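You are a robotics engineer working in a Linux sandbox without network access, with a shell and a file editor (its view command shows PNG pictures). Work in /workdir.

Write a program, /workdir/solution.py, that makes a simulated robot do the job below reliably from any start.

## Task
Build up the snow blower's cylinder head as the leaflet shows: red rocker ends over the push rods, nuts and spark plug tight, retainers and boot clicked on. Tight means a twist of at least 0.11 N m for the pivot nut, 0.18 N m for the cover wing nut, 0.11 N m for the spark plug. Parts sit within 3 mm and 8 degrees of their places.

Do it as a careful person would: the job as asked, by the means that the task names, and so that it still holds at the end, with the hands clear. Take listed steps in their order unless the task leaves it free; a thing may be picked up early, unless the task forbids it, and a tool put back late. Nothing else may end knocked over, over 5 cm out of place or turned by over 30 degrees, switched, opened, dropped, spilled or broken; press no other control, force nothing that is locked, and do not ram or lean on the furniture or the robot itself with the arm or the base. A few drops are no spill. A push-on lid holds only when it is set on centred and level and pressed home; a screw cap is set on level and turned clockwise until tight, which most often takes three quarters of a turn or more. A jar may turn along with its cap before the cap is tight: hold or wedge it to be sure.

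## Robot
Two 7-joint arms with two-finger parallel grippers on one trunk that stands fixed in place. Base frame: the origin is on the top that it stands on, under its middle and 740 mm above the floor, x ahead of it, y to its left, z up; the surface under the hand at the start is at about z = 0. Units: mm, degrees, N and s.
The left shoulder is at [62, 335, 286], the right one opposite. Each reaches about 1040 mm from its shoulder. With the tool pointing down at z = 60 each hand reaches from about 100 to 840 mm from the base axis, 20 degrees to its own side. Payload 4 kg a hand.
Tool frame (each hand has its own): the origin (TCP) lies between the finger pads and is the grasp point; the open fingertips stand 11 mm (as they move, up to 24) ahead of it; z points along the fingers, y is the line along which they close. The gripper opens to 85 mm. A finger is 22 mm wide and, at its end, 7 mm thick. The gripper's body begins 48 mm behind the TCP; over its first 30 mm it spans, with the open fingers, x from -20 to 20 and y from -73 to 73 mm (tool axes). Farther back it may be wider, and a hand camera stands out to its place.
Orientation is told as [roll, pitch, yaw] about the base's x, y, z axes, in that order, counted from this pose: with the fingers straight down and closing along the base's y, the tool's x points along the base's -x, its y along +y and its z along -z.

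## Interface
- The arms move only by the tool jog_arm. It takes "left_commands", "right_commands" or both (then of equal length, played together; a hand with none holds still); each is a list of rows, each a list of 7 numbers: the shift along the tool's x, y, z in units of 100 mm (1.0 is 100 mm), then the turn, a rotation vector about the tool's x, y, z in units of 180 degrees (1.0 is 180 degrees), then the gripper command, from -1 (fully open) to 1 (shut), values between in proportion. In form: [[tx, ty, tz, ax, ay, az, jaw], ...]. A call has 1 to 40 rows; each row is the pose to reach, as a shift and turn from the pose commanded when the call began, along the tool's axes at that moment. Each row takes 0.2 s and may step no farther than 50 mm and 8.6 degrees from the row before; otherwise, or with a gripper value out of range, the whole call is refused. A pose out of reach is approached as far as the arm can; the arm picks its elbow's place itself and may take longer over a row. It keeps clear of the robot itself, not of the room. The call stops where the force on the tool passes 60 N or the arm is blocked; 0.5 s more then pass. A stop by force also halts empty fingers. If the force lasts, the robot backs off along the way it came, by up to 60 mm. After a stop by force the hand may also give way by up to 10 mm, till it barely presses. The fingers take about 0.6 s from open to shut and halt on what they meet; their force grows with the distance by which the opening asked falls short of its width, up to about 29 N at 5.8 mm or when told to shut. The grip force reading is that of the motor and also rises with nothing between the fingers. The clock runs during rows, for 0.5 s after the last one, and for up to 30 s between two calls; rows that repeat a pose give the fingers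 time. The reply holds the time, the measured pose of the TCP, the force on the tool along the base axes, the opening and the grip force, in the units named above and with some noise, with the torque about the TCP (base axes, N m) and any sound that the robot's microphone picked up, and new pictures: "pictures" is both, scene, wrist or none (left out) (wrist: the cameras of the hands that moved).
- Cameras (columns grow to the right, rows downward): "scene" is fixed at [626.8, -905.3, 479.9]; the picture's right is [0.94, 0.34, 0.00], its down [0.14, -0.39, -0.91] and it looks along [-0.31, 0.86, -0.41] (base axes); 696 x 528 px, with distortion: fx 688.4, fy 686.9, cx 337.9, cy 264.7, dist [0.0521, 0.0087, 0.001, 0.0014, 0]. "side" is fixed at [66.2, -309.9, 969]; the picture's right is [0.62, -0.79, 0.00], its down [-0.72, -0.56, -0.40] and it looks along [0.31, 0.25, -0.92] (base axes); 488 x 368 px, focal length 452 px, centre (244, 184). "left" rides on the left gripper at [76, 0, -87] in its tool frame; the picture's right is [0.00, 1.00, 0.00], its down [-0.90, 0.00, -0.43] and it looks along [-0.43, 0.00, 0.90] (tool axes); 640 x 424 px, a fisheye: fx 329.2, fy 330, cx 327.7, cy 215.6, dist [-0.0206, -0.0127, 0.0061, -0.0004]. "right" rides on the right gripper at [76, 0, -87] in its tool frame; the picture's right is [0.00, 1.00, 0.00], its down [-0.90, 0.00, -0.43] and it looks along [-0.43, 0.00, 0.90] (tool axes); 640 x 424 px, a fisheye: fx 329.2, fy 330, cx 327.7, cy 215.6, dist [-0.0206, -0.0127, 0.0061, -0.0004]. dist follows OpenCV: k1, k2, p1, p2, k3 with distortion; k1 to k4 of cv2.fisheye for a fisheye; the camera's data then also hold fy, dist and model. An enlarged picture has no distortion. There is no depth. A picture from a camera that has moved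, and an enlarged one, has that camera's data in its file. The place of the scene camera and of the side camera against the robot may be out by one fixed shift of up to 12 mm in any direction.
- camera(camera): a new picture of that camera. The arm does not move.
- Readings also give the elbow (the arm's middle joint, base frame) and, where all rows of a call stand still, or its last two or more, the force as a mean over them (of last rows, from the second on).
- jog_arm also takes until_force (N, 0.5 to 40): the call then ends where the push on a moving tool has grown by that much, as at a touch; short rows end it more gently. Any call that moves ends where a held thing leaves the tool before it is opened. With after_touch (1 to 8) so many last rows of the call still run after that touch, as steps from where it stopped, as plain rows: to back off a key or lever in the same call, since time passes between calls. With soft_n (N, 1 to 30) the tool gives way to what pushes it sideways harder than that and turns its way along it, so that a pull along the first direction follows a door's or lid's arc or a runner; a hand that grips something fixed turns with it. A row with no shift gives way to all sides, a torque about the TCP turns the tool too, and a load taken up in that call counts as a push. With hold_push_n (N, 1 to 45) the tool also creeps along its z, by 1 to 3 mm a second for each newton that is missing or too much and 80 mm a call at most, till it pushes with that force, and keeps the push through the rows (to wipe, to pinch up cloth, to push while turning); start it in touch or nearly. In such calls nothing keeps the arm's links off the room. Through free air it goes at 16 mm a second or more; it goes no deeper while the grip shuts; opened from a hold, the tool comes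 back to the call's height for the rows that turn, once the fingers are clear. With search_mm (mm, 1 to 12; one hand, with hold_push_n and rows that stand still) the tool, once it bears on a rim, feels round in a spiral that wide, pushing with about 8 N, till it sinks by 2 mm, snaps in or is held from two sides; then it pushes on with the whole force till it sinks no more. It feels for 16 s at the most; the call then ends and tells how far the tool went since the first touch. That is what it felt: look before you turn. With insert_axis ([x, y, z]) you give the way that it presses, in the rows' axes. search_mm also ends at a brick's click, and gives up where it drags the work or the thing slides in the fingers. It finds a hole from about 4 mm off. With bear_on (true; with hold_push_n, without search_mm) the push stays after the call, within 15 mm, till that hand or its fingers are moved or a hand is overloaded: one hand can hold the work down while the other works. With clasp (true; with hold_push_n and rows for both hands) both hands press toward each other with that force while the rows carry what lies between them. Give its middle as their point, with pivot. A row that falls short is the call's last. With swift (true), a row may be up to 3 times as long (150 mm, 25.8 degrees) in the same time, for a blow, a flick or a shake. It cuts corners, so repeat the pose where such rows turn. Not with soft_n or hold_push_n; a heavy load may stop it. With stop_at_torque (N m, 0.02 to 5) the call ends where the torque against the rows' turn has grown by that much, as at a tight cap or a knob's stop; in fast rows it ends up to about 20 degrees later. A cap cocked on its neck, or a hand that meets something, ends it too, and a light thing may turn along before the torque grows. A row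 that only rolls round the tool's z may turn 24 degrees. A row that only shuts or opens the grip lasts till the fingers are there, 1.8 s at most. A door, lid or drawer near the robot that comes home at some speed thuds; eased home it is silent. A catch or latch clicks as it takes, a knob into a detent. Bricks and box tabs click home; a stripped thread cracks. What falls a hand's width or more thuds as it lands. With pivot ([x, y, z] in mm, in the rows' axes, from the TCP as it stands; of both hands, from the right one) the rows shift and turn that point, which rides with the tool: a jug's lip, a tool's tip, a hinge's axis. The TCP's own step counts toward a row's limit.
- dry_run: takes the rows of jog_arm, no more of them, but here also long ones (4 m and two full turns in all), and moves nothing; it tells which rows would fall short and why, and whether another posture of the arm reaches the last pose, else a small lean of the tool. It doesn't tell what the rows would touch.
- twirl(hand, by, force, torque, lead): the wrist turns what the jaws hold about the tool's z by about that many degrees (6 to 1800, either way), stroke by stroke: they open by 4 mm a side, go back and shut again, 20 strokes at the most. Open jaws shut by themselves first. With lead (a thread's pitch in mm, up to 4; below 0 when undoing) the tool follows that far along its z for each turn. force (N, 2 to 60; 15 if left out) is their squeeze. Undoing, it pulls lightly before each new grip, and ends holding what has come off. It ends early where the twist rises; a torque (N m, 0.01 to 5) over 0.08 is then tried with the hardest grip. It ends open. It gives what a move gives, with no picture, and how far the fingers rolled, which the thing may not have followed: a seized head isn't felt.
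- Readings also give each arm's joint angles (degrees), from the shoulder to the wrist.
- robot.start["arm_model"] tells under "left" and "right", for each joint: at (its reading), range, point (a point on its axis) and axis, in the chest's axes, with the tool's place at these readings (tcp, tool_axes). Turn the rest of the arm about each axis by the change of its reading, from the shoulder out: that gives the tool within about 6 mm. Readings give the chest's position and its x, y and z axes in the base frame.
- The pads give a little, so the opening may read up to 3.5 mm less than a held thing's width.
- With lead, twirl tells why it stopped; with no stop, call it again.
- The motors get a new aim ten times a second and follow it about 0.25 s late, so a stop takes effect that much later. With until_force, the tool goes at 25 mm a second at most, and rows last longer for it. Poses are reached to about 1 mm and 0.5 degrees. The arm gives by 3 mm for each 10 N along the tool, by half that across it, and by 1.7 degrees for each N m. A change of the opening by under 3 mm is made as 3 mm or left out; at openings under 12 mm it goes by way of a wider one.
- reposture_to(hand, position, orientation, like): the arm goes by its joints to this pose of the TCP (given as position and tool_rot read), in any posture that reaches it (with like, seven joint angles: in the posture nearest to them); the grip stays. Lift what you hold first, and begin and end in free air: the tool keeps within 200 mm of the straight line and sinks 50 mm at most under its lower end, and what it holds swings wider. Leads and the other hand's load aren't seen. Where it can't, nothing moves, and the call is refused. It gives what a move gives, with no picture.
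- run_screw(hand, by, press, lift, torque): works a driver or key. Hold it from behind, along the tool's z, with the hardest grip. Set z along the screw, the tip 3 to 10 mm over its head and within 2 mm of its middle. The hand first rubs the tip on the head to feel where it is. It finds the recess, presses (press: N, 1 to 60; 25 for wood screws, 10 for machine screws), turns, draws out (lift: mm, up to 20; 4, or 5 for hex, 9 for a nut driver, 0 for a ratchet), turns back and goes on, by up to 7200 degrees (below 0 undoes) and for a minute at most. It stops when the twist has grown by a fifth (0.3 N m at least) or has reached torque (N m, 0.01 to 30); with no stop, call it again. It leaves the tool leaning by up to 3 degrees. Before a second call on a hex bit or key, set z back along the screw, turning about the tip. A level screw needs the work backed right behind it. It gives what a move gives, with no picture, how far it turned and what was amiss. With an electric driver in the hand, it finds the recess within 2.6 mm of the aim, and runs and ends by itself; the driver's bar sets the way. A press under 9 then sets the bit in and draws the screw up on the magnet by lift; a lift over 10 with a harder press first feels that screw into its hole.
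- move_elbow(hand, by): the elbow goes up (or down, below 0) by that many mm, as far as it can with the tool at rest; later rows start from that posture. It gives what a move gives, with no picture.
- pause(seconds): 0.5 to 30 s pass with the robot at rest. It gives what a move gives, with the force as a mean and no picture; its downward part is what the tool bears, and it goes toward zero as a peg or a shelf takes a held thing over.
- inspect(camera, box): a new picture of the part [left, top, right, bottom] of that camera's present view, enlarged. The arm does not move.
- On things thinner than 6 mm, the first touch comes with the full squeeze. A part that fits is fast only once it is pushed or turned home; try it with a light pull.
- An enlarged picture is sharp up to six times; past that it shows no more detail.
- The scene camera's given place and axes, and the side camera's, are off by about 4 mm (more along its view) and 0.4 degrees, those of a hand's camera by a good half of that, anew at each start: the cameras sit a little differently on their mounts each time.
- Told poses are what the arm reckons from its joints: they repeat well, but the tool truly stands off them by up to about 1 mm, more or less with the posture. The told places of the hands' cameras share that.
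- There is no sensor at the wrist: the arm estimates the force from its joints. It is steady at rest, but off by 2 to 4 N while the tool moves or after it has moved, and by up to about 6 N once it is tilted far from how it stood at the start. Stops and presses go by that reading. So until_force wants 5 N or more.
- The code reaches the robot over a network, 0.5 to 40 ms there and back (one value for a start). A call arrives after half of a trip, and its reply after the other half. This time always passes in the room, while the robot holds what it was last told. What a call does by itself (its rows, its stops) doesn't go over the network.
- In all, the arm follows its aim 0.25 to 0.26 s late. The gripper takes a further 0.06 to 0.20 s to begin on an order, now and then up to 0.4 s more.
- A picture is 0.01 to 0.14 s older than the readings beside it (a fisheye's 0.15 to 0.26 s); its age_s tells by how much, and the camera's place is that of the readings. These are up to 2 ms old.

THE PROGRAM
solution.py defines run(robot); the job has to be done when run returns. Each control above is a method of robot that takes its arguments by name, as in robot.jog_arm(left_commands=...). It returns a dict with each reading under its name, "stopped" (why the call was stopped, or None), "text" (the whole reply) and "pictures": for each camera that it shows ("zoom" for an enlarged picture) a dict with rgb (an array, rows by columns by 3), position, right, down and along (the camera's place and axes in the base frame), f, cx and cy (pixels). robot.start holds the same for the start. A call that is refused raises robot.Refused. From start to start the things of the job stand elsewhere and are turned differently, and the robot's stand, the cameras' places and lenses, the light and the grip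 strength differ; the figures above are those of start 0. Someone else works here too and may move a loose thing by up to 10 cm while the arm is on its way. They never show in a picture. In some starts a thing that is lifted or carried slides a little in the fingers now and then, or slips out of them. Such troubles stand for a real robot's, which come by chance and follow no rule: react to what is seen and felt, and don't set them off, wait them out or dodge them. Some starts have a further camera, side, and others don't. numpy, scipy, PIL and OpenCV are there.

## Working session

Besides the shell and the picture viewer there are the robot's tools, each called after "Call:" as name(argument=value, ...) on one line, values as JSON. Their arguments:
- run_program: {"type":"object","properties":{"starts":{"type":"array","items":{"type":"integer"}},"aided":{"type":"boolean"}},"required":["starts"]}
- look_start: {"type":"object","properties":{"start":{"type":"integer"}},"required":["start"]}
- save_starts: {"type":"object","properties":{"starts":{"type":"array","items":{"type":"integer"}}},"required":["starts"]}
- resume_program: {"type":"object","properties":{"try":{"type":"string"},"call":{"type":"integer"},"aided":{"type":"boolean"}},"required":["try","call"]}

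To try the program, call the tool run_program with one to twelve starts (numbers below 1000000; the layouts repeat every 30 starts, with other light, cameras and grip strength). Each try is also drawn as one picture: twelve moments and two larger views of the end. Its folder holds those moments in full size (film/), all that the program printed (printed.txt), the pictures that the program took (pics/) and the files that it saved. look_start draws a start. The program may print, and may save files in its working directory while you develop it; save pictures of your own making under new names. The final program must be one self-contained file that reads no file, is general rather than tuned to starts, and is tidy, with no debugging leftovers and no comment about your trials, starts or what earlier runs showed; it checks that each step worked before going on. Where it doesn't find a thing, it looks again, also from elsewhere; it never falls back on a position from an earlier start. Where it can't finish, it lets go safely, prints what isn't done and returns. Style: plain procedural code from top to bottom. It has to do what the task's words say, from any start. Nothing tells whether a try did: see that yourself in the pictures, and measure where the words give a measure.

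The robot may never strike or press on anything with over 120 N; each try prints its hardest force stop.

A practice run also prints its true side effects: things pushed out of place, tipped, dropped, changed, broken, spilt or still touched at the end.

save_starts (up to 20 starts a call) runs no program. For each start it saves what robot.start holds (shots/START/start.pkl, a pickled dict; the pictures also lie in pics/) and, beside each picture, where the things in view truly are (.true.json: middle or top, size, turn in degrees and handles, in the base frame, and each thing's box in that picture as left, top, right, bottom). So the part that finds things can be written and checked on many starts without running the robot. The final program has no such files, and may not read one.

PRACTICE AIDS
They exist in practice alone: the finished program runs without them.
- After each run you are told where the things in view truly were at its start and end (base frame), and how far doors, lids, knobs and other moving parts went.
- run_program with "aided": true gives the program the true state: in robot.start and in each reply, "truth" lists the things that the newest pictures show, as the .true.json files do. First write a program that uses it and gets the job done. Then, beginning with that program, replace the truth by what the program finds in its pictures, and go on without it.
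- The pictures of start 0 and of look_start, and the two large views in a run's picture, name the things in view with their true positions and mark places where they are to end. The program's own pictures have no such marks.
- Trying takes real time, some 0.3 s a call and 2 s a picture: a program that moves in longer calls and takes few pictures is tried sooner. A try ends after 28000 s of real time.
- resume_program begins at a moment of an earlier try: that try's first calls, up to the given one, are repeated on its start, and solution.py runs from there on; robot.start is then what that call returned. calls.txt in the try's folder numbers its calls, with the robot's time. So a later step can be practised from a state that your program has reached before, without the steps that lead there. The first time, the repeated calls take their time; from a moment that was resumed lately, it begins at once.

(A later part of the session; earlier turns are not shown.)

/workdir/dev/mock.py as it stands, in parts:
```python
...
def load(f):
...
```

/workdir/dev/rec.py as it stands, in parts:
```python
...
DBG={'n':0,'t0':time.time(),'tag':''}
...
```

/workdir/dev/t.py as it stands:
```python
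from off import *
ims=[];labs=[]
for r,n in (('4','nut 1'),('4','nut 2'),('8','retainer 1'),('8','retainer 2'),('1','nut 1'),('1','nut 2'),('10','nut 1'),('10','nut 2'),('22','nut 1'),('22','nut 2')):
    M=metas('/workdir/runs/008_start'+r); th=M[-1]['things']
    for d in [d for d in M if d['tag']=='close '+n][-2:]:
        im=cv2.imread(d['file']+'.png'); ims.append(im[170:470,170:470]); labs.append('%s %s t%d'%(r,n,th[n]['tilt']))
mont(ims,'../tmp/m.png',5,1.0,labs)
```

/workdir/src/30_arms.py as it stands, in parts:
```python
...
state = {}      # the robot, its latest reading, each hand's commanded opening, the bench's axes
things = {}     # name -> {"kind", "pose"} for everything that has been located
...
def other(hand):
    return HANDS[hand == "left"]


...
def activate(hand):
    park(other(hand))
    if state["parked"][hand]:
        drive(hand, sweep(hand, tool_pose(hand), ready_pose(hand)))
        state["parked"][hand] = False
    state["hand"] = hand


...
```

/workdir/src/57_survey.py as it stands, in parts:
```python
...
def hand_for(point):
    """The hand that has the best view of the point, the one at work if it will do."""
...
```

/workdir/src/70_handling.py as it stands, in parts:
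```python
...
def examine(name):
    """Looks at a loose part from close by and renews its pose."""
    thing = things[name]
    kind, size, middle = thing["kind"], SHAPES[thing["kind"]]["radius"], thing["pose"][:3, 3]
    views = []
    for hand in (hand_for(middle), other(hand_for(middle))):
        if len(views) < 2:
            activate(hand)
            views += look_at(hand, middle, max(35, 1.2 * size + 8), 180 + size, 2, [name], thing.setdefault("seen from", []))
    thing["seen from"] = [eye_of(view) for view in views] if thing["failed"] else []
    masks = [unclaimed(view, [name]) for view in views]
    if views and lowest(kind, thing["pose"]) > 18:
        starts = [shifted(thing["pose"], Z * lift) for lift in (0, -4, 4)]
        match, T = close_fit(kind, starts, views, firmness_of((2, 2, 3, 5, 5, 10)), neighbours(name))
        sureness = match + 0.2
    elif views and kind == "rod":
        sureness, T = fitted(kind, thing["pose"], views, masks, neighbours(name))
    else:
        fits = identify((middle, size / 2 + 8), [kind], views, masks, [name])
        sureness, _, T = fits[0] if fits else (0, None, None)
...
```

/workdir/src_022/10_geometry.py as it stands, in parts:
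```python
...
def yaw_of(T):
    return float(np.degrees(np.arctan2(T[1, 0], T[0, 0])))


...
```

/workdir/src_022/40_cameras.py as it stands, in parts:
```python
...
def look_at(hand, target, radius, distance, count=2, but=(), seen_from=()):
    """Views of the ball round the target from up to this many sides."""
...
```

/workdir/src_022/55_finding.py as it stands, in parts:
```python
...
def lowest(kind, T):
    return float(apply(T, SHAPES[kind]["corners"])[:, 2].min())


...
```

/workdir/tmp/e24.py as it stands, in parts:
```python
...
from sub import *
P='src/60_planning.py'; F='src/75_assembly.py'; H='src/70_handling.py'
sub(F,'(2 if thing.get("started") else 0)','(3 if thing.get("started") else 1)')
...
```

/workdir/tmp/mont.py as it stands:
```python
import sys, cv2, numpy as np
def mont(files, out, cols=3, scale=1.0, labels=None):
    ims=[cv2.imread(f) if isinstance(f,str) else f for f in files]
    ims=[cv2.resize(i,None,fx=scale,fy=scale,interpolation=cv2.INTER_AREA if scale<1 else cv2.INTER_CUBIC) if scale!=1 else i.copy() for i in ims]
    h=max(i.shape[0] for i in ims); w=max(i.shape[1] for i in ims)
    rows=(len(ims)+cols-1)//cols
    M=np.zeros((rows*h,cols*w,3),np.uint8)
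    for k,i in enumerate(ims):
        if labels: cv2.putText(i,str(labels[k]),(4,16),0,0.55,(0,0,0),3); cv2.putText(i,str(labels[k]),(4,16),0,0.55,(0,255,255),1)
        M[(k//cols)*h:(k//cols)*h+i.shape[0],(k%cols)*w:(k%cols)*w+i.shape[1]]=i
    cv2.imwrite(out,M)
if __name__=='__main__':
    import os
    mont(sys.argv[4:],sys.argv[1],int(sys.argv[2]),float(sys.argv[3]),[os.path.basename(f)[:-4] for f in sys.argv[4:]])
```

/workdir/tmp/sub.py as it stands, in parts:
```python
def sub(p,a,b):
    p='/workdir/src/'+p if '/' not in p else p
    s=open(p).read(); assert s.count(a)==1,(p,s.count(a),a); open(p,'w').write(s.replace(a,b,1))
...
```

```bash
cd /workdir; cat src/75_assembly.py src/79_run.py
```

```text
# --------------------------------------------------------------------------------------
# Fitting the parts to the head
# --------------------------------------------------------------------------------------

# Each step of the leaflet: the part's kind, and its middle's place on the head once it is fitted.
STEPS = ([("spring", (x, VALVE_Y, 63.0)) for x in VALVES_X] + [("retainer", (x, VALVE_Y, 78.0)) for x in VALVES_X]
         + [("rod", (x, ROD_Y, 53.2)) for x in VALVES_X] + [("rocker", (x, 0, 93.4)) for x in VALVES_X]
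         + [("nut", (x, 0, 104.4)) for x in VALVES_X]
         + [("plug", (*PLUG_HOLE, 74.1)), ("cover", (*CENTRE_STUD, 91.3)), ("wing nut", (*CENTRE_STUD, 140.3)),
            ("boot", (*PLUG_HOLE, 93.6))])
# How high a part rests over its place before it is screwed or clicked on, and how far it slides to get there.
REST = {"retainer": 2.0, "nut": 5.2, "plug": 5.2, "wing nut": 6.6, "boot": 0.9}
ENTRY = {"spring": 34, "retainer": 10, "rod": 32, "rocker": 23, "nut": 6, "plug": 7, "cover": 30, "wing nut": 7, "boot": 30}
# Where the fingers hold a threaded part: their tips' height on the head, the width held and the opening between strokes.
SPIN_GRIP = {"nut": (104.5, 16.6, 22), "plug": (78.0, 12, 20), "wing nut": (133.1, 16, 48)}
TIGHTEN_GRIP = {**SPIN_GRIP, "plug": (59.5, 20, 31)}
PITCH = {"nut": 1.0, "plug": 1.25, "wing nut": 1.0}
TIGHTEN_STEP = {"nut": 11, "plug": 3, "wing nut": 7}
# The twist is read with much noise, so the last five strokes have to reach both a peak and a sum (N m).
TIGHT = {"nut": (0.14, 0.35), "plug": (0.22, 0.4), "wing nut": (0.26, 0.4)}
# Where the fingertips bear on a part that clicks on, and their opening.
PRESS_GRIP = {"retainer": (82.0, 9), "boot": (113.6, 0)}


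def seats_of(kind, place):
    yaws = {"rocker": (0,), "cover": (0, 180)}.get(kind, range(0, 360, 15))
    return [things["head"]["pose"] @ upright(*place[:2], place[2] + REST.get(kind, 0), yaw) for yaw in yaws]


def look_at_head(hand, place):
    """Renews the head's pose from where the hand stands."""
    view = snap(hand, apply(things["head"]["pose"], (place[0] / 2, place[1] / 2, DECK)), 120)
    covers = fingers_in(view)
    if state["held"][hand]:
        covers.append((SHAPES[things[state["held"][hand]]["kind"]]["solids"], held_pose(hand)))
    match, T = fit_head([things["head"]["pose"]], [view], covers)
    log("head", round(match, 2), step_between(things["head"]["pose"], T), fit=("head", T, [view], covers))
    if match < 0.3:
        state["lost"]["head"] = things["head"]["pose"][:3, 3]
        raise Trouble("the cylinder head is not where it was seen")
    move_head(T)


def aim_for(hand, seat):
    """The tool pose that brings the held part to this pose on the head, turning a round part no more than needed."""
    goal = things["head"]["pose"] @ seat
    if things[state["held"][hand]]["kind"] in ROUND:
        now = held_pose(hand)
        goal = pose(turn_between(now[:3, 2], goal[:3, 2]) @ now[:3, :3], goal[:3, 3])
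    return goal @ inv(state["grip"])


def line_up(hand, seat, opening):
    """Brings the held part from its hovering place to just over where it goes in."""
    name = state["held"][hand]
    look_in_hand(hand)
    look_at_head(hand, seat[:3, 3])
    goal = aim_for(hand, seat)
    room = finger_clearance(goal, max(finger_gap(hand), opening - 12), opening, obstacles([name], goal[:3, 3]))
    log("line up", round(room, 1), round(angle(goal[:3, 2], -Z), 1))
    if room < 0.2 or reach_margin(hand, goal) < -3:
        raise Trouble("the %s has slid too far in the fingers" % things[name]["kind"])
    glide(hand, shifted(goal, Z * (ENTRY[things[name]["kind"]] + 3)), 6, 1)


def lower_in(hand, seat):
    """Lowers the held part to where it rests, feeling for the way in if it lands on a rim. Tells whether it got there."""
    def height():
        return on_head(held_pose(hand))[2, 3] - seat[2, 3]

    glide(hand, shifted(aim_for(hand, seat), -Z * 2.5), 2.5, 1, until_force=7)
    log("landed", round(height(), 2))
    if height() > 1.5:
        follow(hand, [tool_pose(hand)] * 3, hold_push_n=8, search_mm=3)
        log("searched", round(height(), 2))
    return height() < 2 and finger_gap(hand) > 2.5


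def put_on(hand, place, plan):
    """Carries the held part to the head and lets go of it where it rests."""
    name, seat, opening = state["held"][hand], on_head(plan["pose"]), plan["opening"]
    hover = ENTRY[things[name]["kind"]] + 12
    goal = aim = on_head(plan["way"][-1])
    travel(hand, shifted(plan["way"][-1], Z * max(hover, CRUISE + hang(hand) - goal[2, 3])), hang(hand))
    look_at_head(hand, place)
    for _ in range(3):
        if not glide(hand, shifted(things["head"]["pose"] @ aim, Z * hover), 25, 2):
            break
        line_up(hand, seat, opening)
        aim = on_head(aim_for(hand, seat))
        if lower_in(hand, seat):
            let_go(hand, opening)
            things[name]["seat"] = np.array(place)
            rise(hand, 35)
            return
        rise(hand, hover - (on_head(held_pose(hand))[2, 3] - seat[2, 3]))
    raise Trouble("the %s did not go on" % things[name]["kind"])


def fit_on_seat(name, views, covers):
    """The edge match and the pose of a part that should be on or over its seat."""
    thing = things[name]
    T, flipped = on_head(thing["pose"]), thing["pose"][2, 2] < 0
    T = pose(turn_between(T[:3, 2], -Z if flipped else Z) @ T[:3, :3], (*thing["seat"][:2], max(T[2, 3], thing["seat"][2])))
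    spins = (0, -20, 20) if thing["kind"] in ("plug", "wing nut") else (0,)
    starts = [things["head"]["pose"] @ shifted(T, Z * lift) @ upright(0, 0, 0, spin) for lift in (0, 3) for spin in spins]
    return close_fit(thing["kind"], starts, views, firmness_of((0.4, 0.4, 3, 1, 1, 10)), covers, 2.5)


def check_on_seat(hand, name, thorough=False):
    """Looks at a part that was put on the head, from more sides if in doubt. Gives its height over its place."""
    thing = things[name]
    look_at_head(hand, thing["seat"])
    size = SHAPES[thing["kind"]]["radius"] + 16
    views = [snap(hand, thing["pose"][:3, 3], size)]
    covers = fingers_in(views[0]) + neighbours(name)
    match, T = fit_on_seat(name, views, covers)
    if match < 0.3 or thorough:
        log("doubt", round(match, 2), fit=(thing["kind"], T, views, covers))
        rise(hand, 45)
        views, covers = look_at(hand, thing["pose"][:3, 3], size, 170 + size, 2, list(things)), neighbours(name)
        match, T = fit_on_seat(name, views, covers) if views else (match, T)
    off = on_head(T)[:3, 3] - thing["seat"]
    log("on seat", name, round(match, 2), off, round(angle(T[:3, 2], Z), 1), round(yaw_of(on_head(T))), fit=(thing["kind"], T, views, covers))
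    if match < 0.22 or norm(off[:2]) > 2.5:
        thing["doubts"] = thing.get("doubts", 0) + 1
        if thing["doubts"] > (3 if thing.get("started") else 1):
            forget(name, T[:3, 3])
        state["lost"]["head"] = things["head"]["pose"][:3, 3]
        raise Trouble("the %s is not on its seat" % thing["kind"])
    thing["pose"] = T
    return off[2]


def turning_range(hand, name, tips, narrow, wide):
    """The TCP's point for fingertips at this height over the part, and the highest and lowest free wrist angle there."""
    point = apply(things["head"]["pose"], (*things[name]["seat"][:2], tips + fingertip(narrow)))
    cloud = obstacles([name], point, 300)
    near = cloud[np.linalg.norm(cloud - point, axis=1) < 130]
    runs = [[]]
    for roll in range(148, -149, -4):
        T = rolled(hand, point, -Z, roll)
        if within_reach(hand, T) and palm_clearance(T, cloud) > 6 and finger_clearance(T, narrow, wide, near) > 1.2:
            runs[-1].append(roll)
        else:
            runs.append([])
    now = roll_of(hand, tool_pose(hand))
    run = max(runs, key=lambda run: len(run) and len(run) + 3 - abs(now - np.mean(run)) / 90)
    if not run:
        raise Trouble("the %s hand has no room at the %s" % (hand, things[name]["kind"]))
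    return point, run[0], run[-1]


def roll_by(hand, degrees, pace, **stop):
    """Rolls the wrist clockwise about the axis that it was last told, which a gripped part may have pulled it off."""
    turns = np.linspace(0, degrees, int(np.ceil(abs(degrees) / pace)) + 1).tolist()
    rows = [[0, 0, 0, 0, 0, angle_so_far / 180, jaw_of(hand)] for angle_so_far in turns + turns[-1:]]
    control("jog_arm", **{hand + "_commands": rows}, **stop)


def roll_to(hand, point, roll):
    """Rolls the wrist to this angle where it stands, and ends over the point."""
    roll_by(hand, roll_of(hand, tool_pose(hand)) - roll, ROLL_STEP)
    if norm(tool_pose(hand)[:3, 3] - point) > 1.1 or angle(tool_pose(hand)[:3, 2], -Z) > 1:
        glide(hand, rolled(hand, point, -Z, roll), rest=1)


def reach_down(hand, point, roll, opening, high, low):
    """Brings the open fingers round a part on the head."""
    here = tool_pose(hand)
    if (norm(here[:3, 3] - point) < 3 and angle(here[:3, 2], -Z) < 2 and low - 4 < roll_of(hand, here) < high + 4
            and abs(state["opening"][hand] - opening) < 1):
        return
    if here[2, 3] < point[2] + 22:
        rise(hand, point[2] + 24 - here[2, 3])
    T = rolled(hand, point, -Z, roll)
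    travel(hand, shifted(T, Z * max(24, min(60, tool_pose(hand)[2, 3] - point[2]))), opening=opening)
    glide(hand, shifted(T, Z * 12), 15)
    glide(hand, T, 5, 1, until_force=9)
    if norm(tool_pose(hand)[:3, 3] - point) > 2.5:
        raise Trouble("the fingers did not get down beside the part")


def stroke(hand, point, start, by, opening, pace, **stop):
    """Grips, turns clockwise and lets go. Gives the twist at the end, and how far the hand turned."""
    roll_to(hand, point, start)
    state["opening"][hand] = 0
    roll_by(hand, by, pace, **stop)
    loaded, turned, gap = state["reading"][hand + "_torque"][2], start - roll_of(hand, tool_pose(hand)), finger_gap(hand)
    set_opening(hand, opening)
    log("stroke", round(start), round(by), round(turned), gap, round(loaded - state["reading"][hand + "_torque"][2], 2))
    if gap < 2.5:
        raise Trouble("there is nothing between the fingers")
    return loaded - state["reading"][hand + "_torque"][2], turned


def square_on(hand, name, point, high, phase, period):
    """The highest wrist angle at which the fingers stand square to the part's wings or flats."""
    roll = roll_of(hand, pose(turn(Z * (yaw_of(things[name]["pose"]) + phase)) @ DOWN, point))
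    return high - (high - roll) % period


def note_turn(name, degrees):
    thing = things[name]
    thing["pose"] = pose(turn(-Z * degrees) @ thing["pose"][:3, :3],
                         thing["pose"][:3, 3] - Z * PITCH[thing["kind"]] * degrees / 360)


def spin(hand, name, degrees):
    """Runs the part down its thread by quick strokes. Tells whether the twist stopped them."""
    kind = things[name]["kind"]
    tips, width, opening = SPIN_GRIP[kind]
    point, high, low = turning_range(hand, name, tips, width, opening)
    log("range", high, low)
    winged = kind == "wing nut"
    reach_down(hand, point, square_on(hand, name, point, high, 0, 180) if winged else high, opening, high, low)
    while degrees > 0:
        start = square_on(hand, name, point, high, 0, 180) if winged else high
        by = min(start - low, 270)
        if by < 20:
            raise Trouble("the %s hand cannot turn the %s" % (hand, kind))
        turned = stroke(hand, point, start, by, opening, ROLL_STEP, **{"stop_at_torque": 0.3} if winged else {})[1]
        note_turn(name, turned)
        if turned < by - 8:
            return True
        degrees -= by
    return False


def tighten(hand, name, twists):
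    """Turns on by short, slow strokes and notes their twists. Tells whether these rose far enough."""
    kind = things[name]["kind"]
    tips, width, opening = TIGHTEN_GRIP[kind]
    point, high, low = turning_range(hand, name, tips, width, opening)
    roll = {"plug": square_on(hand, name, point, high, 30, 60), "wing nut": square_on(hand, name, point, high, 0, 180),
            "nut": high}[kind]
    log("range", high, low, roll)
    reach_down(hand, point, roll, opening, high, low)
    for _ in range(9):
        twist, turned = stroke(hand, point, roll, TIGHTEN_STEP[kind], opening, 2)
        twists.append(twist)
        if max(twists[-5:]) > TIGHT[kind][0] and sum(twists[-5:]) > TIGHT[kind][1]:
            return True
        roll -= TIGHTEN_STEP[kind]
        note_turn(name, turned)
        if roll - TIGHTEN_STEP[kind] < low - 4:
            break
    return False


def screw_on(hand, name):
    kind = things[name]["kind"]
    height, stopped, twists = check_on_seat(hand, name), False, []
    if not things[name].get("started"):
        if kind == "nut" and height < 2 and check_on_seat(hand, name, True) < 2:
            del things[name]["seat"]
            raise Trouble("the nut has slid down its stud without taking the thread")
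        things[name]["started"], height = True, REST[kind]
    idle_rounds = 0
    while height > 0.4 and idle_rounds < (1 if height < 1.5 else 3):
        stopped = spin(hand, name, min(height / PITCH[kind] * 360, 720))
        before, height = height, check_on_seat(hand, name)
        idle_rounds += height > before - 0.3
    if height > 1.5:
        raise Trouble("the %s does not go down its thread" % kind)
    for _ in range(4):
        if not stopped:
            spin(hand, name, 300 if kind == "plug" else 160)
            check_on_seat(hand, name)
        if tighten(hand, name, twists):
            return
        stopped = sum(twists[-5:]) > TIGHT[kind][1] / 2
    raise Trouble("the %s does not get tight" % kind)


def click_on(hand, name):
    """Presses the part home. A retainer that bottoms out without a click lies upside down, which its looks don't tell."""
    kind = things[name]["kind"]
    check_on_seat(hand, name)
    top, gap = PRESS_GRIP[kind]
    point, high, low = turning_range(hand, name, top, gap, gap)
    T = rolled(hand, point, -Z, np.clip(roll_of(hand, tool_pose(hand)), min(low + 8, high), max(high - 8, low)))
    travel(hand, shifted(T, Z * 30), opening=gap)
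    set_opening(hand, gap)
    glide(hand, shifted(T, Z * 6), 12, 1)
    for depth in (6, 8.5, 11):
        if not state["clicked"]:
            glide(hand, shifted(T, -Z * depth), 1.5, 2)
            log("press", depth, tool_force(hand), state["clicked"])
    rise(hand, 32)
    set_opening(hand, 36)
    check_on_seat(hand, name)
    if not state["clicked"]:
        if kind == "retainer":
            del things[name]["seat"]
            things[name]["pose"] = things[name]["pose"] @ FLIP
        raise Trouble("the %s did not click on" % kind)


def fasten(name):
    """Screws or clicks the part on, if it is of that kind, and checks it."""
    hand, kind, middle = state["hand"], things[name]["kind"], things[name]["pose"][:3, 3]
    if norm(tool_pose(hand)[:3, 3] - middle) > SHAPES[kind]["radius"] + 65:
        hand = hand_for(middle)
        activate(hand)
        point, high, low = turning_range(hand, name, middle[2] + SHAPES[kind]["radius"] + 25, 30, 30)
        travel(hand, rolled(hand, point, -Z, (high + low) / 2), opening=30)
    if kind in PITCH:
        screw_on(hand, name)
    elif kind in PRESS_GRIP:
        click_on(hand, name)
    elif check_on_seat(hand, name) > 2.2 and check_on_seat(hand, name, True) > 2.2:
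        del things[name]["seat"]
        raise Trouble("the %s is not down on its seat" % kind)


def next_move(kind, place):
    """A loose part of this kind and the plan for its next move toward the place. With no plan, it has been pushed instead."""
    if not loose_parts([kind]):
        search_for([kind])
    names = sorted(loose_parts([kind]), key=lambda name: (len(things[name]["failed"]), name != state.get("last")))
    names = [name for name in names if lowest(kind, things[name]["pose"]) > 18] or names
    if not names:
        raise Trouble("no %s was found" % kind)
    for name in names:
        examine(name)
        plan = plan_move(name, seats_of(kind, place), [state["hand"], other(state["hand"])])
        log("PLAN", name, plan and (plan["hand"], plan["moves"], plan["grasp"]["pose"][:3].ravel(), round(plan["pick"]["room"], 1), round(plan["place"]["room"], 1)))
        if plan:
            state["last"] = name
            return name, plan
    for name in names:
        shove = plan_push(name, HANDS)
        log("PUSH", name, shove and (shove[0], shove[1][-1][:3].ravel(), shove[2][:3, 3]))
        if shove:
            push(name, *shove)
            return name, None
        things[name]["failed"] = []
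    raise Trouble("there is no way to grasp the %s" % kind)


def fit_part(kind, place):
    """Brings a part of this kind to its place, by way of the bench if it has to be turned, and fastens it there."""
    for _ in range(8):
        for name, thing in things.items():
            if "seat" in thing and norm(thing["seat"] - place) < 0.1:
                return fasten(name)
        name, plan = next_move(kind, place)
        if plan:
            pick_up(name, plan)
            if plan["place"]["seated"]:
                state["clicked"] = False
                put_on(plan["hand"], place, plan["place"])
            else:
                set_down(plan["hand"], plan["place"])
    raise Trouble("the %s could not be turned the right way" % kind)


def recover():
    """Gets the working hand empty and clear after a step went wrong, and finds the head again if it was moved."""
    hand = state["hand"]
    follow(hand, [tool_pose(hand)] * 3)
    if state["held"][hand] and finger_gap(hand) < 2.5:
        forget(state["held"][hand], tool_pose(hand)[:3, 3])
        state["held"][hand] = None
    withdraw(hand)
    if "head" in state["lost"] and state["held"][hand]:
        find_head_again(hand)
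    if state["held"][hand]:
        put_aside(hand)
    if "head" in state["lost"]:
        find_head_again(hand)
    search_for(list(state["lost"]))


def do_step(kind, place):
    """Tries a step of the leaflet until it has worked. Gives what stood in the way, if it never did."""
    trouble = None
    for _ in range(8):
        try:
            if trouble:
                recover()
            return fit_part(kind, place)
        except (Trouble, state["robot"].Refused) as error:
            trouble = str(error)
            log("TROUBLE", trouble)
    return trouble


def leave():
    """Sets down what is held and raises the hand."""
    hand = state["hand"]
    withdraw(hand)
    if state["held"][hand] and finger_gap(hand) > 2.5:
        put_aside(hand)
    travel(hand, ready_pose(hand))


def run(robot):
    begin(robot)
    done = 0
    try:
        survey_bench()
        search_for(list(COUNTS))
        for kind, place in STEPS:
            trouble = do_step(kind, place)
            if trouble:
                raise Trouble(trouble)
            done += 1
    except (Trouble, robot.Refused) as error:
        print("Not finished: %s. Still to be fitted: %s." % (error, ", ".join(kind for kind, _ in STEPS[done:])))
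    try:
        leave()
    except (Trouble, robot.Refused) as error:
        print("The hand could not be drawn back: %s." % error)
    if done == len(STEPS):
        print("The cylinder head is built up.")
```

```bash
cd /workdir; cat dev/mock.py; cat dev/full.py dev/rec.py dev/mk.sh dev/allmock.sh tmp/t.py
```

```text
"""kinematic mock: perfect arm and vision; checks flow, planning and model collisions"""
import sys,glob,pickle,os,time,traceback; sys.path.insert(0,'/workdir/tmp')
for _f in sorted(glob.glob('/workdir/src/*.py')): exec(compile(open(_f).read(),_f,'exec'))
np.set_printoptions(precision=2,suppress=True,linewidth=200)
LOGS=[]
def log(*a,fit=None): LOGS.append(a)
S0=pickle.load(open('/workdir/shots/0/start.pkl','rb'))
def jac(h,q):
    T,ax,pt=joint_chain(h,q); return T,np.c_[np.radians(np.cross(ax,T[:3,3]-pt)),ax].T,pt
def ik(h,q,G,n=2):
    q=q.copy()
    for _ in range(n):
        T,J,_=jac(h,q); e=step_between(T,G); e/=max(1,norm(e[:3])/60,norm(e[3:])/15); W=np.r_[.2,.2,.2,1,1,1]; J=J*W[:,None]
        q+=J.T@np.linalg.solve(J@J.T+1e-4*np.eye(6),e*W)
    return q
LIM=np.array(S0['arm_model']['left']['range'])
class Mock:
    class Refused(Exception): pass
    def __init__(s,T):
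        state['arm model']=S0['arm_model']; state['reading']={'chest position':S0['chest position']}; s.q={}; s.worst=-999; s.unwinds=0
        for h in HANDS:
            o=T[h][:3,3]-shoulder(h); s.q[h]=ik(h,np.array([np.degrees(np.arctan2(o[1],o[0]))*(1 if h=='right' else -1),3,0,100,0,77,0.]),T[h],20)
        s.T=T; s.gap={h:OPEN for h in HANDS}; s.t=0; s.width=10; s.pics=0; s.start=s.read()
    def read(s):
        r={'stopped':None,'text':getattr(s,'text','heard: snap'),'clock':s.t,'pictures':{},'arm_model':S0['arm_model'],'chest position':S0['chest position']}
        for h in HANDS:
            T=s.T[h]; r.update({h+'_position':T[:3,3].copy(),h+'_tool_rot':Rotation.from_matrix(T[:3,:3]@DOWN).as_euler('xyz',degrees=True),h+'_finger_gap':s.gap[h],h+'_contact_force':[0,0,0],
              h+'_torque':[0,0,0.3*(s.gap[h]==s.width)],h+'_elbow':joint_chain(h,s.q[h])[2][3],h+'_joint angles':s.q[h].copy()})
        return r
    def bad(s,k,v):
        k+=' '+'<'.join(f.name for f in traceback.extract_stack()[::-1] if 'src' in f.filename and f.name not in('control','follow','fit_part','do_step'))[:46]
        BAD[k]=max(BAD.get(k,0),round(v))
        if TRACE: print(k,round(v),s.q[state['hand']].round(),s.T[state['hand']][:3,3],s.T[state['hand']][:3,2],round(roll_of(state['hand'],s.T[state['hand']])),round(reach_margin(state['hand'],s.T[state['hand']])),arm_line(state['hand'],s.T[state['hand']][:3,3],s.T[state['hand']][:3,2])[0],joint_chain(state['hand'],s.q[state['hand']])[2][3])
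    def check(s,h):
        q=s.q[h]; bad=np.flatnonzero((q<LIM[:,0]-1)|(q>LIM[:,1]+1))
        if len(bad): s.bad('limit %s q%d'%(h,bad[0]+1),abs(q[bad[0]]))
        if 'bench' in state:
            b=apply(inv(state['bench']),joint_chain(h,q)[2][3])[1]; s.worst=max(s.worst,b)
            if b>BACK_WALL-48: s.bad('wall '+h,b)
    def jog_arm(s,left_commands=None,right_commands=None,**k):
        h,rows=('left',left_commands) if left_commands else ('right',right_commands); T0=s.T[h]; prev=np.eye(4); assert 0<len(rows)<=40,len(rows)
        for r in rows:
            D=pose(turn(np.array(r[3:6])*180),np.array(r[:3])*100); d=inv(prev)@D; rv=rotvec_of(d); prev=D
            if norm(d[:3,3])>50 or (norm(rv)>8.6 and (norm(rv[:2])>.05 or norm(d[:3,3])>.05 and norm(rv)>8.6 and STRICT or norm(rv)>24.001)): LOGS.append(('BAD ROW',d[:3,3],rv,traceback.format_stack()[-5][:150]))
            if norm(d[:3,3])>.01 or norm(rv)>.01:
                if norm(d[:3,3])<.05 and norm(rv[:2])<.05: s.q[h]=s.q[h]+np.r_[np.zeros(6),rv[2]*(-1 if h=='right' else 1)]*0.6
                s.q[h]=ik(h,s.q[h],T0@D); s.check(h)
        s.T[h]=T0@prev; g=(1-rows[-1][6])/2*OPEN; s.gap[h]=s.width if g==0 else g; s.t+=0.5+0.2*len(rows)
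        return s.read()
    def move_elbow(s,hand,by):
        q=s.q[hand]; z0=joint_chain(hand,q)[2][3][2]
        for i in range(120):
            T,J,pt=jac(hand,q); n=np.linalg.svd(J)[2][-1]; n=n/np.abs(n).max()*2
            c=max([ik(hand,q+k*n,s.T[hand],1) for k in(1,-1)],key=lambda c:joint_chain(hand,c)[2][3][2]); z=joint_chain(hand,c)[2][3][2]
            if z<pt[3][2]+.02 or pt[3][2]>z0+by or (np.abs(c)>173).any(): break
            q=c; s.t+=.1
        s.q[hand]=q; s.t+=.5; s.check(hand); return s.read()
    def reposture_to(s,hand,position,orientation,like):
        s.T[hand]=pose(Rotation.from_euler('xyz',orientation,degrees=True).as_matrix()@DOWN,position); q=ik(hand,np.array(like,float),s.T[hand],20); s.t+=np.abs(q-s.q[hand]).max()/20; assert norm(q-like)<25,(q,like); s.q[hand]=q; s.unwinds+=1; return s.read()
STRICT=True; BAD={}; TRACE=os.environ.get('TRACE')
import warnings; warnings.simplefilter('ignore')
def snap(hand,target,radius): R.pics+=1; return dict(gap=finger_gap(hand),tool=tool_pose(hand),pose=tool_pose(hand)@CAMERA,hand=hand,f=1000)
def close_fit(kind,starts,*a): return 0.6,starts[0]
def identify(site,kinds,views,masks,but=(),**k): return [(0.8,kinds[0],things[but[0]]['pose'])] if views else []
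def fitted(kind,T,*a): return 0.8,T
def refine(form,T,*a,**k): return T
def edge_match(*a,**k): return 0.6
def unclaimed(*a): return None
def nut_uprightness(*a): return .02
_note=note_turn
def fit_on_seat(name,*a): return .6,things[name]['pose']
def search_for(k): pass
def fit_head(g,*a): return .6,g[0]
_click=click_on
def click_on(hand,name):
    t=things[name]; wrong=t.pop('wrong',0); R.text='' if wrong else 'heard: snap'; state['clicked']=False
    try: _click(hand,name)
    finally: R.text='heard: snap'

_pick=pick_up
def pick_up(name,plan): R.width=plan['grasp']['width']; _pick(name,plan)
def load(f):
    S,Th=pickle.load(open(f,'rb'))[:2]
    global R
    R=Mock({'right':rolled('right',np.array([330.,-300,330]),-Z,0),'left':rolled('left',shoulder('left')+330*turn(Z*-50)@X+40*Z,-Z,0)}); begin(R)
    things.update(Th); state['bench']=S['bench']
    for t in things.values():
        if t['kind'] in COUNTS: t['failed']=[]
        if t['kind']=='retainer':
            if t['pose'][2,2]<0: t['pose']=t['pose']@FLIP
            if t['pose'][2,3]<12: t['wrong']=1
    activate('right')
def play(f,steps=range(14),verbose=False):
    load(f); line=''
    for i in steps:
        kind,place=STEPS[i]; LOGS.clear(); t0=time.time()
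        tr=do_step(kind,place)
        line+=' %s %s%s'%(kind[:3],'>'.join(a[2][0][0]+'%d'%a[2][1] if a[2] else 'NONE' for a in [(b[0],b[1],b[2] and b[0]=='PUSH' and (b[2][0].upper(),0) or b[2]) for b in LOGS if b[0] in('PLAN','PUSH')]).replace('NONE>'*7,'')[:40],''.join('[%d]'%(a[1]-a[2]) for a in [a for a in LOGS if a[0]=='range'][-1:]))
        if time.time()-t0>15: line+='(%ds)'%(time.time()-t0)
        for a in {str(a) for a in LOGS if a[0] in('TROUBLE','BAD ROW')}: line+=' !!'+a[10:60] if 'click' not in a else '~'
        if verbose:
            for a in LOGS: print(*a)
        if tr and not loose_parts([kind]): print(f,line,[str(a)[:150] for a in LOGS[:8]]); return
        if tr:
            n=loose_parts([kind])[0]; things[n].update(seat=np.array(place),pose=things['head']['pose']@pose(None,place)); state['held']={h:None for h in HANDS}
    leave(); print(f.split('/')[-1],line,'t',round(R.t),'pics',R.pics,'unw',R.unwinds,'elbow',round(R.worst),{k[:30]:v for k,v in BAD.items() if v>186},flush=True); BAD.clear()
if __name__=='__main__':
    for f in sys.argv[1:]:
        try: play(f)
        except Exception: print(f); traceback.print_exc()
_do_step=do_step
def do_step(kind,place):
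    i=STEPS.index((kind,place)); DBG['tag']='%d %s'%(i,kind); state['step']=i; checkpoint(i); log('=====STEP',i,kind,'t',state['reading']['clock'],'real',round(time.time()-DBG['t0']))
    return _do_step(kind,place)
_run=run
def run(robot):
    import traceback
    try:
        if 'CP' in globals():
            restore(robot)
            for kind,place in STEPS[state['step']:globals().get('UPTO',14)]:
                t=do_step(kind,place)
                if t: print('FAILED',t); break
            leave()
        else: _run(robot)
    except Exception: traceback.print_exc(); log(traceback.format_exc())
    print('real',round(time.time()-DBG['t0']),'cpu',round(time.process_time()),'views',DBG['n'],'troubles',sum('TROUBLE' in l for l in open('log.txt')))


# ---- development only
import pickle, time
DBG={'n':0,'t0':time.time(),'tag':''}
_make_view=make_view
def make_view(picture,hand,tool,gap):
    v=_make_view(picture,hand,tool,gap); DBG['n']+=1; v['id']=DBG['n']
    name='v%03d'%DBG['n']; cv2.imwrite(name+'.png',picture['rgb'][:,:,::-1])
    pickle.dump(dict(pic={k:x for k,x in picture.items() if k!='rgb'},hand=hand,tool=tool,gap=gap,tag=DBG['tag'],grip=state.get('grip'),held=dict(state['held']),gain=state.get('gain'),mount=dict(state['mount']),clock=state['reading'].get('clock'),
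        things={k:{a:b for a,b in t.items() if a!='views'} for k,t in things.items()},bench=state.get('bench'),truth=state['reading'].get('truth')),open(name+'.pkl','wb'))
    return v
LOG=open('log.txt','w',buffering=1)
def log(*a,fit=None):
    print(*a,file=LOG)
    if fit:
        kind,T,views,covers=fit
        for v in views:
            im=v['rgb'][:,:,::-1].copy(); sh=SHAPES[kind]
            for p in pixels(v,apply(T,sh['points'][outline(sh,T,v,covers)])): cv2.circle(im,tuple(np.round(p*8).astype(int).tolist()),9,(0,255,0),-1,cv2.LINE_AA,3)
            cv2.imwrite('o%03d.jpg'%v['id'],im)
            d=pickle.load(open('v%03d.pkl'%v['id'],'rb')); d['fit']=(kind,T); pickle.dump(d,open('v%03d.pkl'%v['id'],'wb'))
np.set_printoptions(precision=2,suppress=True,linewidth=220)
_control=control
def control(name,**kw):
    DBG['calls']=DBG.get('calls',0)+1
    try: r=_control(name,**kw)
    except Exception as e:
        log('#%d'%DBG['calls'],name,'REFUSED',e); raise
    h=kw.get('hand') or kw.get('camera') or ('left' if 'left_commands' in kw else 'right' if 'right_commands' in kw else state['hand'])
    ex=[l for l in r['text'].split('\n') if not l.startswith(('clock','left_','right_','chest ','stops so far','hardest press')) and 'times; it has' not in l and 'joints allow a turn' not in l]
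    opt={k:(len(v) if k.endswith('commands') else v) for k,v in kw.items() if k not in('hand','camera','box')}
    if name=='inspect': log('#%d'%DBG['calls'],'inspect -> v%03d'%(DBG['n']+1),DBG['tag'])
    elif h+'_position' in r: log('#%d'%DBG['calls'],name,h,opt,'t',r['clock'],'p',r[h+'_position'],'r',r[h+'_tool_rot'],'F',r[h+'_contact_force'],'T',r[h+'_torque'],'g',r[h+'_finger_gap'],r[h+'_grasp_force'],'q',[round(x) for x in r[h+'_joint angles']],[e.replace('the force on the tool changed by as much as was asked; the commanded pose now lies on the row\'s line, as far along as the tool got','TOUCH') for e in ex] or '')
    else: log('#%d'%DBG['calls'],name,ex)
    return r
import base64, zlib
def checkpoint(tag):
    S={k:v for k,v in state.items() if k not in('robot','reading','lens')}
    S['lens']={h:{**{k:x for k,x in state['lens'][h].items() if k!='rgb'},'shape':state['lens'][h]['rgb'].shape} for h in HANDS}
    Th={k:{a:b for a,b in t.items() if a!='views'} for k,t in things.items()}
    pickle.dump((S,Th,DBG['calls'],DBG['n']),open('cp_%s.pkl'%tag,'wb')); log('CHECKPOINT',tag,DBG['calls'])
def restore(robot):
    S,Th,DBG['calls'],DBG['n']=pickle.loads(zlib.decompress(base64.b64decode(CP)))
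    for h in HANDS: S['lens'][h]['rgb']=np.zeros(S['lens'][h].pop('shape'),np.uint8)
    state.clear(); state.update(S); things.clear(); things.update(Th); state.update(robot=robot,reading=robot.start)
#!/bin/bash
# mk.sh exp.py [checkpoint.pkl]
cd /workdir
cat src/[1-7]*.py dev/rec.py $1 > solution.py
if [ -n "$2" ]; then python3 - "$2" >> solution.py <<'P'
import sys,base64,zlib,pickle
b=open(sys.argv[1],'rb').read(); print('CP=%r'%base64.b64encode(zlib.compress(b))); print('call',pickle.loads(b)[2],file=sys.stderr)
P
fi
python3 -m py_compile solution.py
#!/bin/bash
cd /workdir/dev; export OMP_NUM_THREADS=1
for k in ${@:-$(seq 0 29)}; do echo worlds/$k; done | xargs -P2 -n1 python3 mock.py 2>&1 | sed -E 's/ (spr|ret|rod|roc|nut|plu|cov|win|boo) ([rl])1 / \2 /g; s/ (spr|ret|rod|roc|nut|plu|cov|win|boo) ([rl])1 / \2 /g' | cut -c1-330 > ../tmp/all.txt; sort -n ../tmp/all.txt
import sys; sys.path.insert(0,'/workdir/dev')
from mock import *
w,i=int(sys.argv[1]),int(sys.argv[2]); load('worlds/%d'%w)
for k,p in STEPS[:i]:
    n=max(loose_parts([k]),key=lambda n:things[n]['pose'][0,3]); things[n].update(seat=np.array(p),pose=things['head']['pose']@pose(None,p))
t=time.time(); print(do_step(*STEPS[i]),time.time()-t)
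for a in LOGS[:int(sys.argv[3])]: print(*a)
```

```bash
cd /workdir/dev; export OMP_NUM_THREADS=1; pkill -f t.py; for k in 4 12; do timeout 500 python3 mock.py worlds/$k > ../tmp/w$k.txt 2>&1 & done; wait; cut -c1-1800 ../tmp/w4.txt ../tmp/w12.txt
```

```text
worlds/4  spr r1 spr NONE>NONE(69s) !!, 'there is no way to grasp the spring') ret r2>r1>l1 !!, 'the retainer is not where it was seen')~ ret  !!, 'no retainer was found') ["('TROUBLE', 'no retainer was found')", "('TROUBLE', 'no retainer was found')", "('TROUBLE', 'no retainer was found')", "('TROUBLE', 'no retainer was found')", "('TROUBLE', 'no retainer was found')", "('TROUBLE', 'no retainer was found')", "('TROUBLE', 'no retainer was found')", "('TROUBLE', 'no retainer was found')"]
worlds/12  spr r1 spr r1 ret r1 ret NONE>R0>r2>r1~ !!, 'the retainer is not where it was seen') !!, 'no retainer was found') ["('straighten', 'right', array([ 35.,  25., -38., 134.,   5.,  22.,  66.]))", "('examine', 'retainer 2', 0.8, (array([89.23, -5.09, 10.96]), array([-0.57, -0.58,  0.59])))", "('PLAN', 'retainer 2', None)", "('PUSH', 'retainer 2', ('right', array([ 0.91, -0.  , -0.42, 92.77, -0.  , -1.  ,  0.  , 24.78, -0.42,  0.  , -0.91, 41.1 ]), array([ 92.77, -48.22,  ", "('examine', 'retainer 2', 0.8, (array([ 89.23, -75.09,  10.96]), array([-0.57, -0.58,  0.59])))", "('PLAN', 'retainer 2', ('right', 2, array([ 0.38, -0.11, -0.92, 19.38, -0.04, -0.99,  0.1 , -2.1 , -0.92,  0.  , -0.38, 12.4 ]), np.float64(3.2), 4.0)", "('standoff', 0.6, array([0., 0., 0., 0., 0., 0.]))", "('gap', 22, 22)"]
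```

```bash
cd /workdir; cat tmp/sub.py; python3 - <<'E'
import sys; sys.path.insert(0,'tmp')
from sub import *
sub('src/70_handling.py','''    views = []
    for hand in (hand_for(middle), other(hand_for(middle))):
        if len(views) < 2:
            activate(hand)
            views += look_at(hand, middle, max(35, 1.2 * size + 8), 180 + size, 2, [name], thing.setdefault("seen from", []))
''','''    views, aloft = [], lowest(kind, thing["pose"]) > 18
    for hand in (hand_for(middle), other(hand_for(middle))):
        if len(views) < 2:
            activate(hand)
            views += look_at(hand, middle, max(35, 1.2 * size + 8), 180 + size, 2, [name, "head"] if aloft else [name],
                             thing.setdefault("seen from", []))
''')
sub('src/70_handling.py','''    if views and lowest(kind, thing["pose"]) > 18:''','''    if views and aloft:''')
E
cd dev; export OMP_NUM_THREADS=1; for k in 4 12; do timeout 550 python3 mock.py worlds/$k > ../tmp/w$k.txt 2>&1 & done; wait; cut -c1-1800 ../tmp/w4.txt ../tmp/w12.txt
```

```text
def sub(p,a,b):
    p='/workdir/src/'+p if '/' not in p else p
    s=open(p).read(); assert s.count(a)==1,(p,s.count(a),a); open(p,'w').write(s.replace(a,b,1))
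def between(p,a,b,new):
    p='/workdir/src/'+p if '/' not in p else p
    s=open(p).read(); i=s.index(a); j=s.index(b,i) if b else len(s); open(p,'w').write(s[:i]+new+s[j:])
4  spr r1 spr NONE>NONE(71s) !!, 'there is no way to grasp the spring') ret r2>r1>r3>r2>r1~ ret r1 rod r1 rod r1 roc r1 roc r1 nut r1[80] nut r1[80] plu l2>r1[296] cov r1 win r1[296] boo r2>r1 t 1018 pics 178 unw 10 elbow 137 {}
12  spr r1 spr r1 ret r1 ret NONE>R0>r2>r1>r3>r2>r1(19s)~ rod r1 rod r1 roc r1 roc r1 nut r1[84] nut r1[84] plu NONE>R0>r3>l2>r1[296] cov r1 win r1[296] boo r2>r1 t 1024 pics 178 unw 8 elbow 173 {}
```

```bash
cd /workdir; cat tmp/top.py; cd dev; export OMP_NUM_THREADS=1; cat > ../tmp/u.py <<'E'
import sys; sys.path.insert(0,'/workdir/dev')
from mock import *
for w in (4,13):
    load('worlds/%d'%w); print(w, state['bench'][:3,3], yaw_of(state['bench']))
    for n,t in things.items(): print('  ',n,t['pose'][:3,3],t['pose'][:3,2], round(yaw_of(t['pose'])))
E
python3 ../tmp/u.py
```

```text
import sys; sys.path.insert(0,'/workdir/dev')
from mock import *
from mont import mont
def top(c,r=130,k=1.6,extra=()):
    im=np.full((int(2*r*k),)*2+(3,),255,np.uint8)
    def px(p): return np.c_[(-(p[:,1]-c[1])+r)*k,(-(p[:,0]-c[0])+r)*k]
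    B=[(apply(t['pose'],b['corners']),t['kind']) for t in things.values() for b in SHAPES[t['kind']]['solids']]
    for p,kd in sorted(B,key=lambda b:b[0][:,2].max()):
        h=cv2.convexHull(np.int32(px(p)))
        if kd in COUNTS: cv2.fillConvexPoly(im,h,(0,150,255))
        cv2.polylines(im,[h],True,(0,0,0) if p[:,2].min()<60 else (200,150,150),1)
    for a,b in extra: cv2.arrowedLine(im,*[tuple(np.int32(px(np.array([x]))[0]).tolist()) for x in(a,b)],(0,0,255),2)
    return im
if __name__=='__main__':
    ims=[];L=[]
    for w,kind in((4,'spring'),(10,'rocker'),(12,'retainer'),(12,'plug'),(13,'retainer'),(23,'wing nut'),(26,'plug'),(26,'retainer'),(8,'retainer')):
        load('worlds/%d'%w); n=min(loose_parts([kind]),key=lambda n:things[n]['pose'][0,3]); T=things[n]['pose']; ims.append(top(T[:3,3])); L.append('%d %s %s'%(w,kind,T[:3,3].round())); print(L[-1],T[2,:3])
    mont(ims,'/workdir/tmp/m.png',3,1,L)
4 [132.47  81.03   0.  ] -44.83770032854999
   trunk [0. 0. 0.] [0. 0. 1.] 0
   left base [ 60. 330.   0.] [0. 0. 1.] 0
   right base [  60. -330.    0.] [0. 0. 1.] 0
   small board [130.47  81.77  -1.28] [-0. -0.  1.] -45
   large board [ 473.09 -255.58   -1.65] [-0. -0.  1.] -45
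   leaflet [473.38 -37.69  -0.24] [0. 0. 1.] -55
   head [ 267.74 -111.99   -0.14] [-0.  0.  1.] 142
   wing nut 1 [ 410.29 -264.24   21.45] [0. 0. 1.] -77
   nut 1 [ 11.95 147.95   6.4 ] [0. 0. 1.] -11
   nut 2 [185.77  23.6   18.32] [0. 0. 1.] -4
   boot 1 [ 350.43 -360.84   10.09] [ 0.91 -0.42 -0.  ] 64
   rod 1 [116.45 180.38  45.18] [-0.  0.  1.] 2
   rod 2 [229.39  67.43  44.94] [-0.  0.  1.] 4
   rocker 1 [145.87 105.71  18.96] [-0. -0.  1.] -45
   rocker 2 [205.51  91.55  18.56] [ 0. -0.  1.] 148
   plug 1 [ 488.23 -191.49   22.03] [-0.99  0.11  0.  ] 15
   retainer 1 [133.23 207.6   11.99] [0.58 0.62 0.53] -113
   retainer 2 [143.44 -19.14  16.14] [-0. -0.  1.] 1
   cover 1 [ 505.5  -289.41   51.85] [ 0. -0.  1.] 135
   spring 1 [107.79  40.44  22.29] [-0.  0.  1.] 4
   spring 2 [ 66.73 -12.76  10.03] [ 0.71  0.7  -0.  ] 49
13 [134.77  79.12   0.  ] -45.1207917888042
   trunk [0. 0. 0.] [0. 0. 1.] 0
   left base [ 60. 330.   0.] [0. 0. 1.] 0
   right base [  60. -330.    0.] [0. 0. 1.] 0
   small board [130.87  81.4    0.  ] [0. 0. 1.] -45
   large board [ 471.1  -257.95    0.  ] [0. 0. 1.] -45
   head [282.88 -98.98   0.  ] [0. 0. 1.] -45
   leaflet [502.8  -99.75   0.  ] [0. 0. 1.] -39
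   rod 1 [116.42 179.91  45.54] [-0. -0.  1.] -40
   rod 2 [229.31  66.92  45.35] [-0.  0.  1.] -44
   nut 1 [ 72.42 136.19  19.06] [-0.  0.  1.] 35
   rocker 1 [129.79 118.91  19.45] [0. 0. 1.] -45
   rocker 2 [168.37  80.92  17.82] [0. 0. 1.] -45
   nut 2 [280.29  69.96   8.19] [ 1.   -0.08 -0.  ] 85
   spring 1 [104.27 -41.28  10.51] [0.72 0.7  0.  ] -50
   retainer 1 [177.8  -21.49  12.11] [ 0.55 -0.55  0.63] 141
   retainer 2 [-7.32 68.12  4.49] [ 0. -0.  1.] -120
   spring 2 [65.11 79.17 23.03] [-0.  0.  1.] -25
   cover 1 [ 493.96 -330.57   51.8 ] [0. 0. 1.] 173
   boot 1 [ 448.48 -220.3    23.21] [ 0.96 -0.27 -0.  ] -18
   wing nut 1 [ 409.39 -259.44   22.  ] [-0.  0.  1.] 82
   plug 1 [ 430.69 -127.45   14.21] [0.95 0.18 0.26] -88
```

```bash
cd /workdir; ls shots; python3 - <<'E'
import sys; sys.path.insert(0,'tmp')
import cv2,glob,json
import numpy as np
ims=[]
for k in (4,13):
    for f in sorted(glob.glob('shots/%d/pics/*.png'%k)): print(f)
a=[cv2.imread('shots/%d/pics/000_scene.png'%k) for k in (4,13)]
a=[cv2.resize(x[150:380,0:330],None,fx=2.2,fy=2.2,interpolation=cv2.INTER_CUBIC) for x in a]
cv2.imwrite('tmp/m.png',np.hstack(a))
E
```

```text
0
1
10
11
12
13
14
15
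16
17
18
19
2
20
21
22
23
24
25
26
27
28
29
3
4
5
6
7
8
9
shots/4/pics/000_left.png
shots/4/pics/000_right.png
shots/4/pics/000_scene.png
shots/4/pics/000_side.png
shots/13/pics/000_left.png
shots/13/pics/000_right.png
shots/13/pics/000_scene.png
shots/13/pics/000_side.png
```

View /workdir/tmp/m.png

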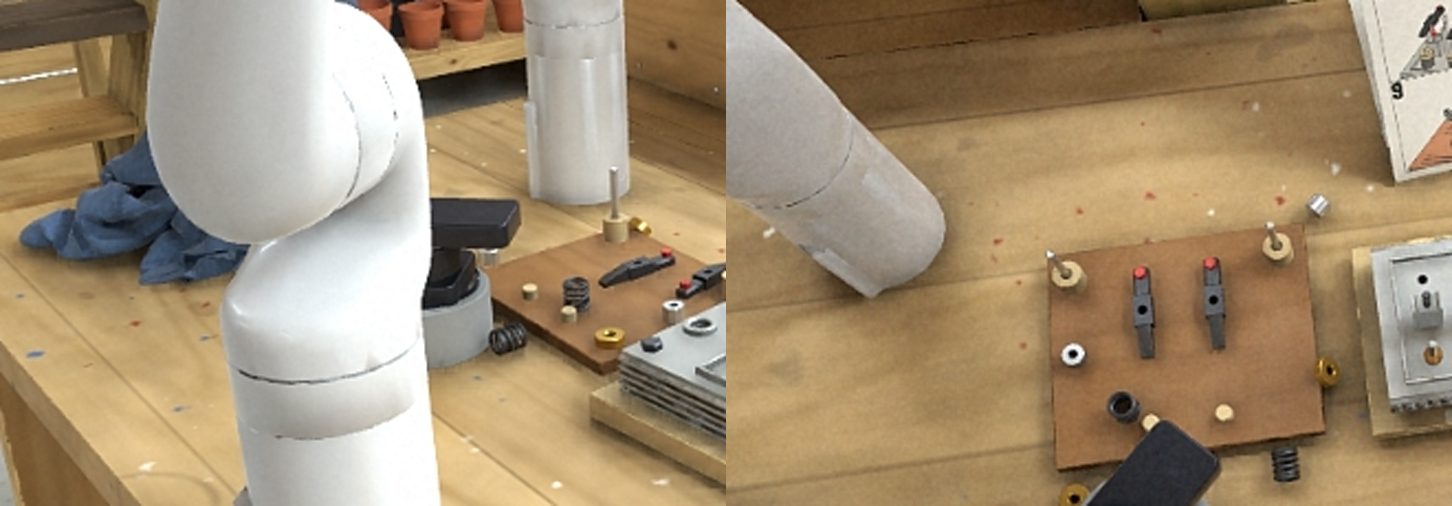

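```bash
cd /workdir; python3 - <<'E'
import sys; sys.path.insert(0,'tmp')
from sub import *
sub('dev/rec.py',"""    DBG['calls']=DBG.get('calls',0)+1
""","""    DBG['calls']=DBG.get('calls',0)+1
    if time.time()-DBG['t0']>4500: raise RuntimeError('dev time cap')
""")
E
dev/mk.sh dev/full.py; rm -rf src_023; cp -r src src_023; (nohup timeout 3000 dev/allmock.sh > tmp/allmock.out 2>&1 &)
```

```text
(no output)
```

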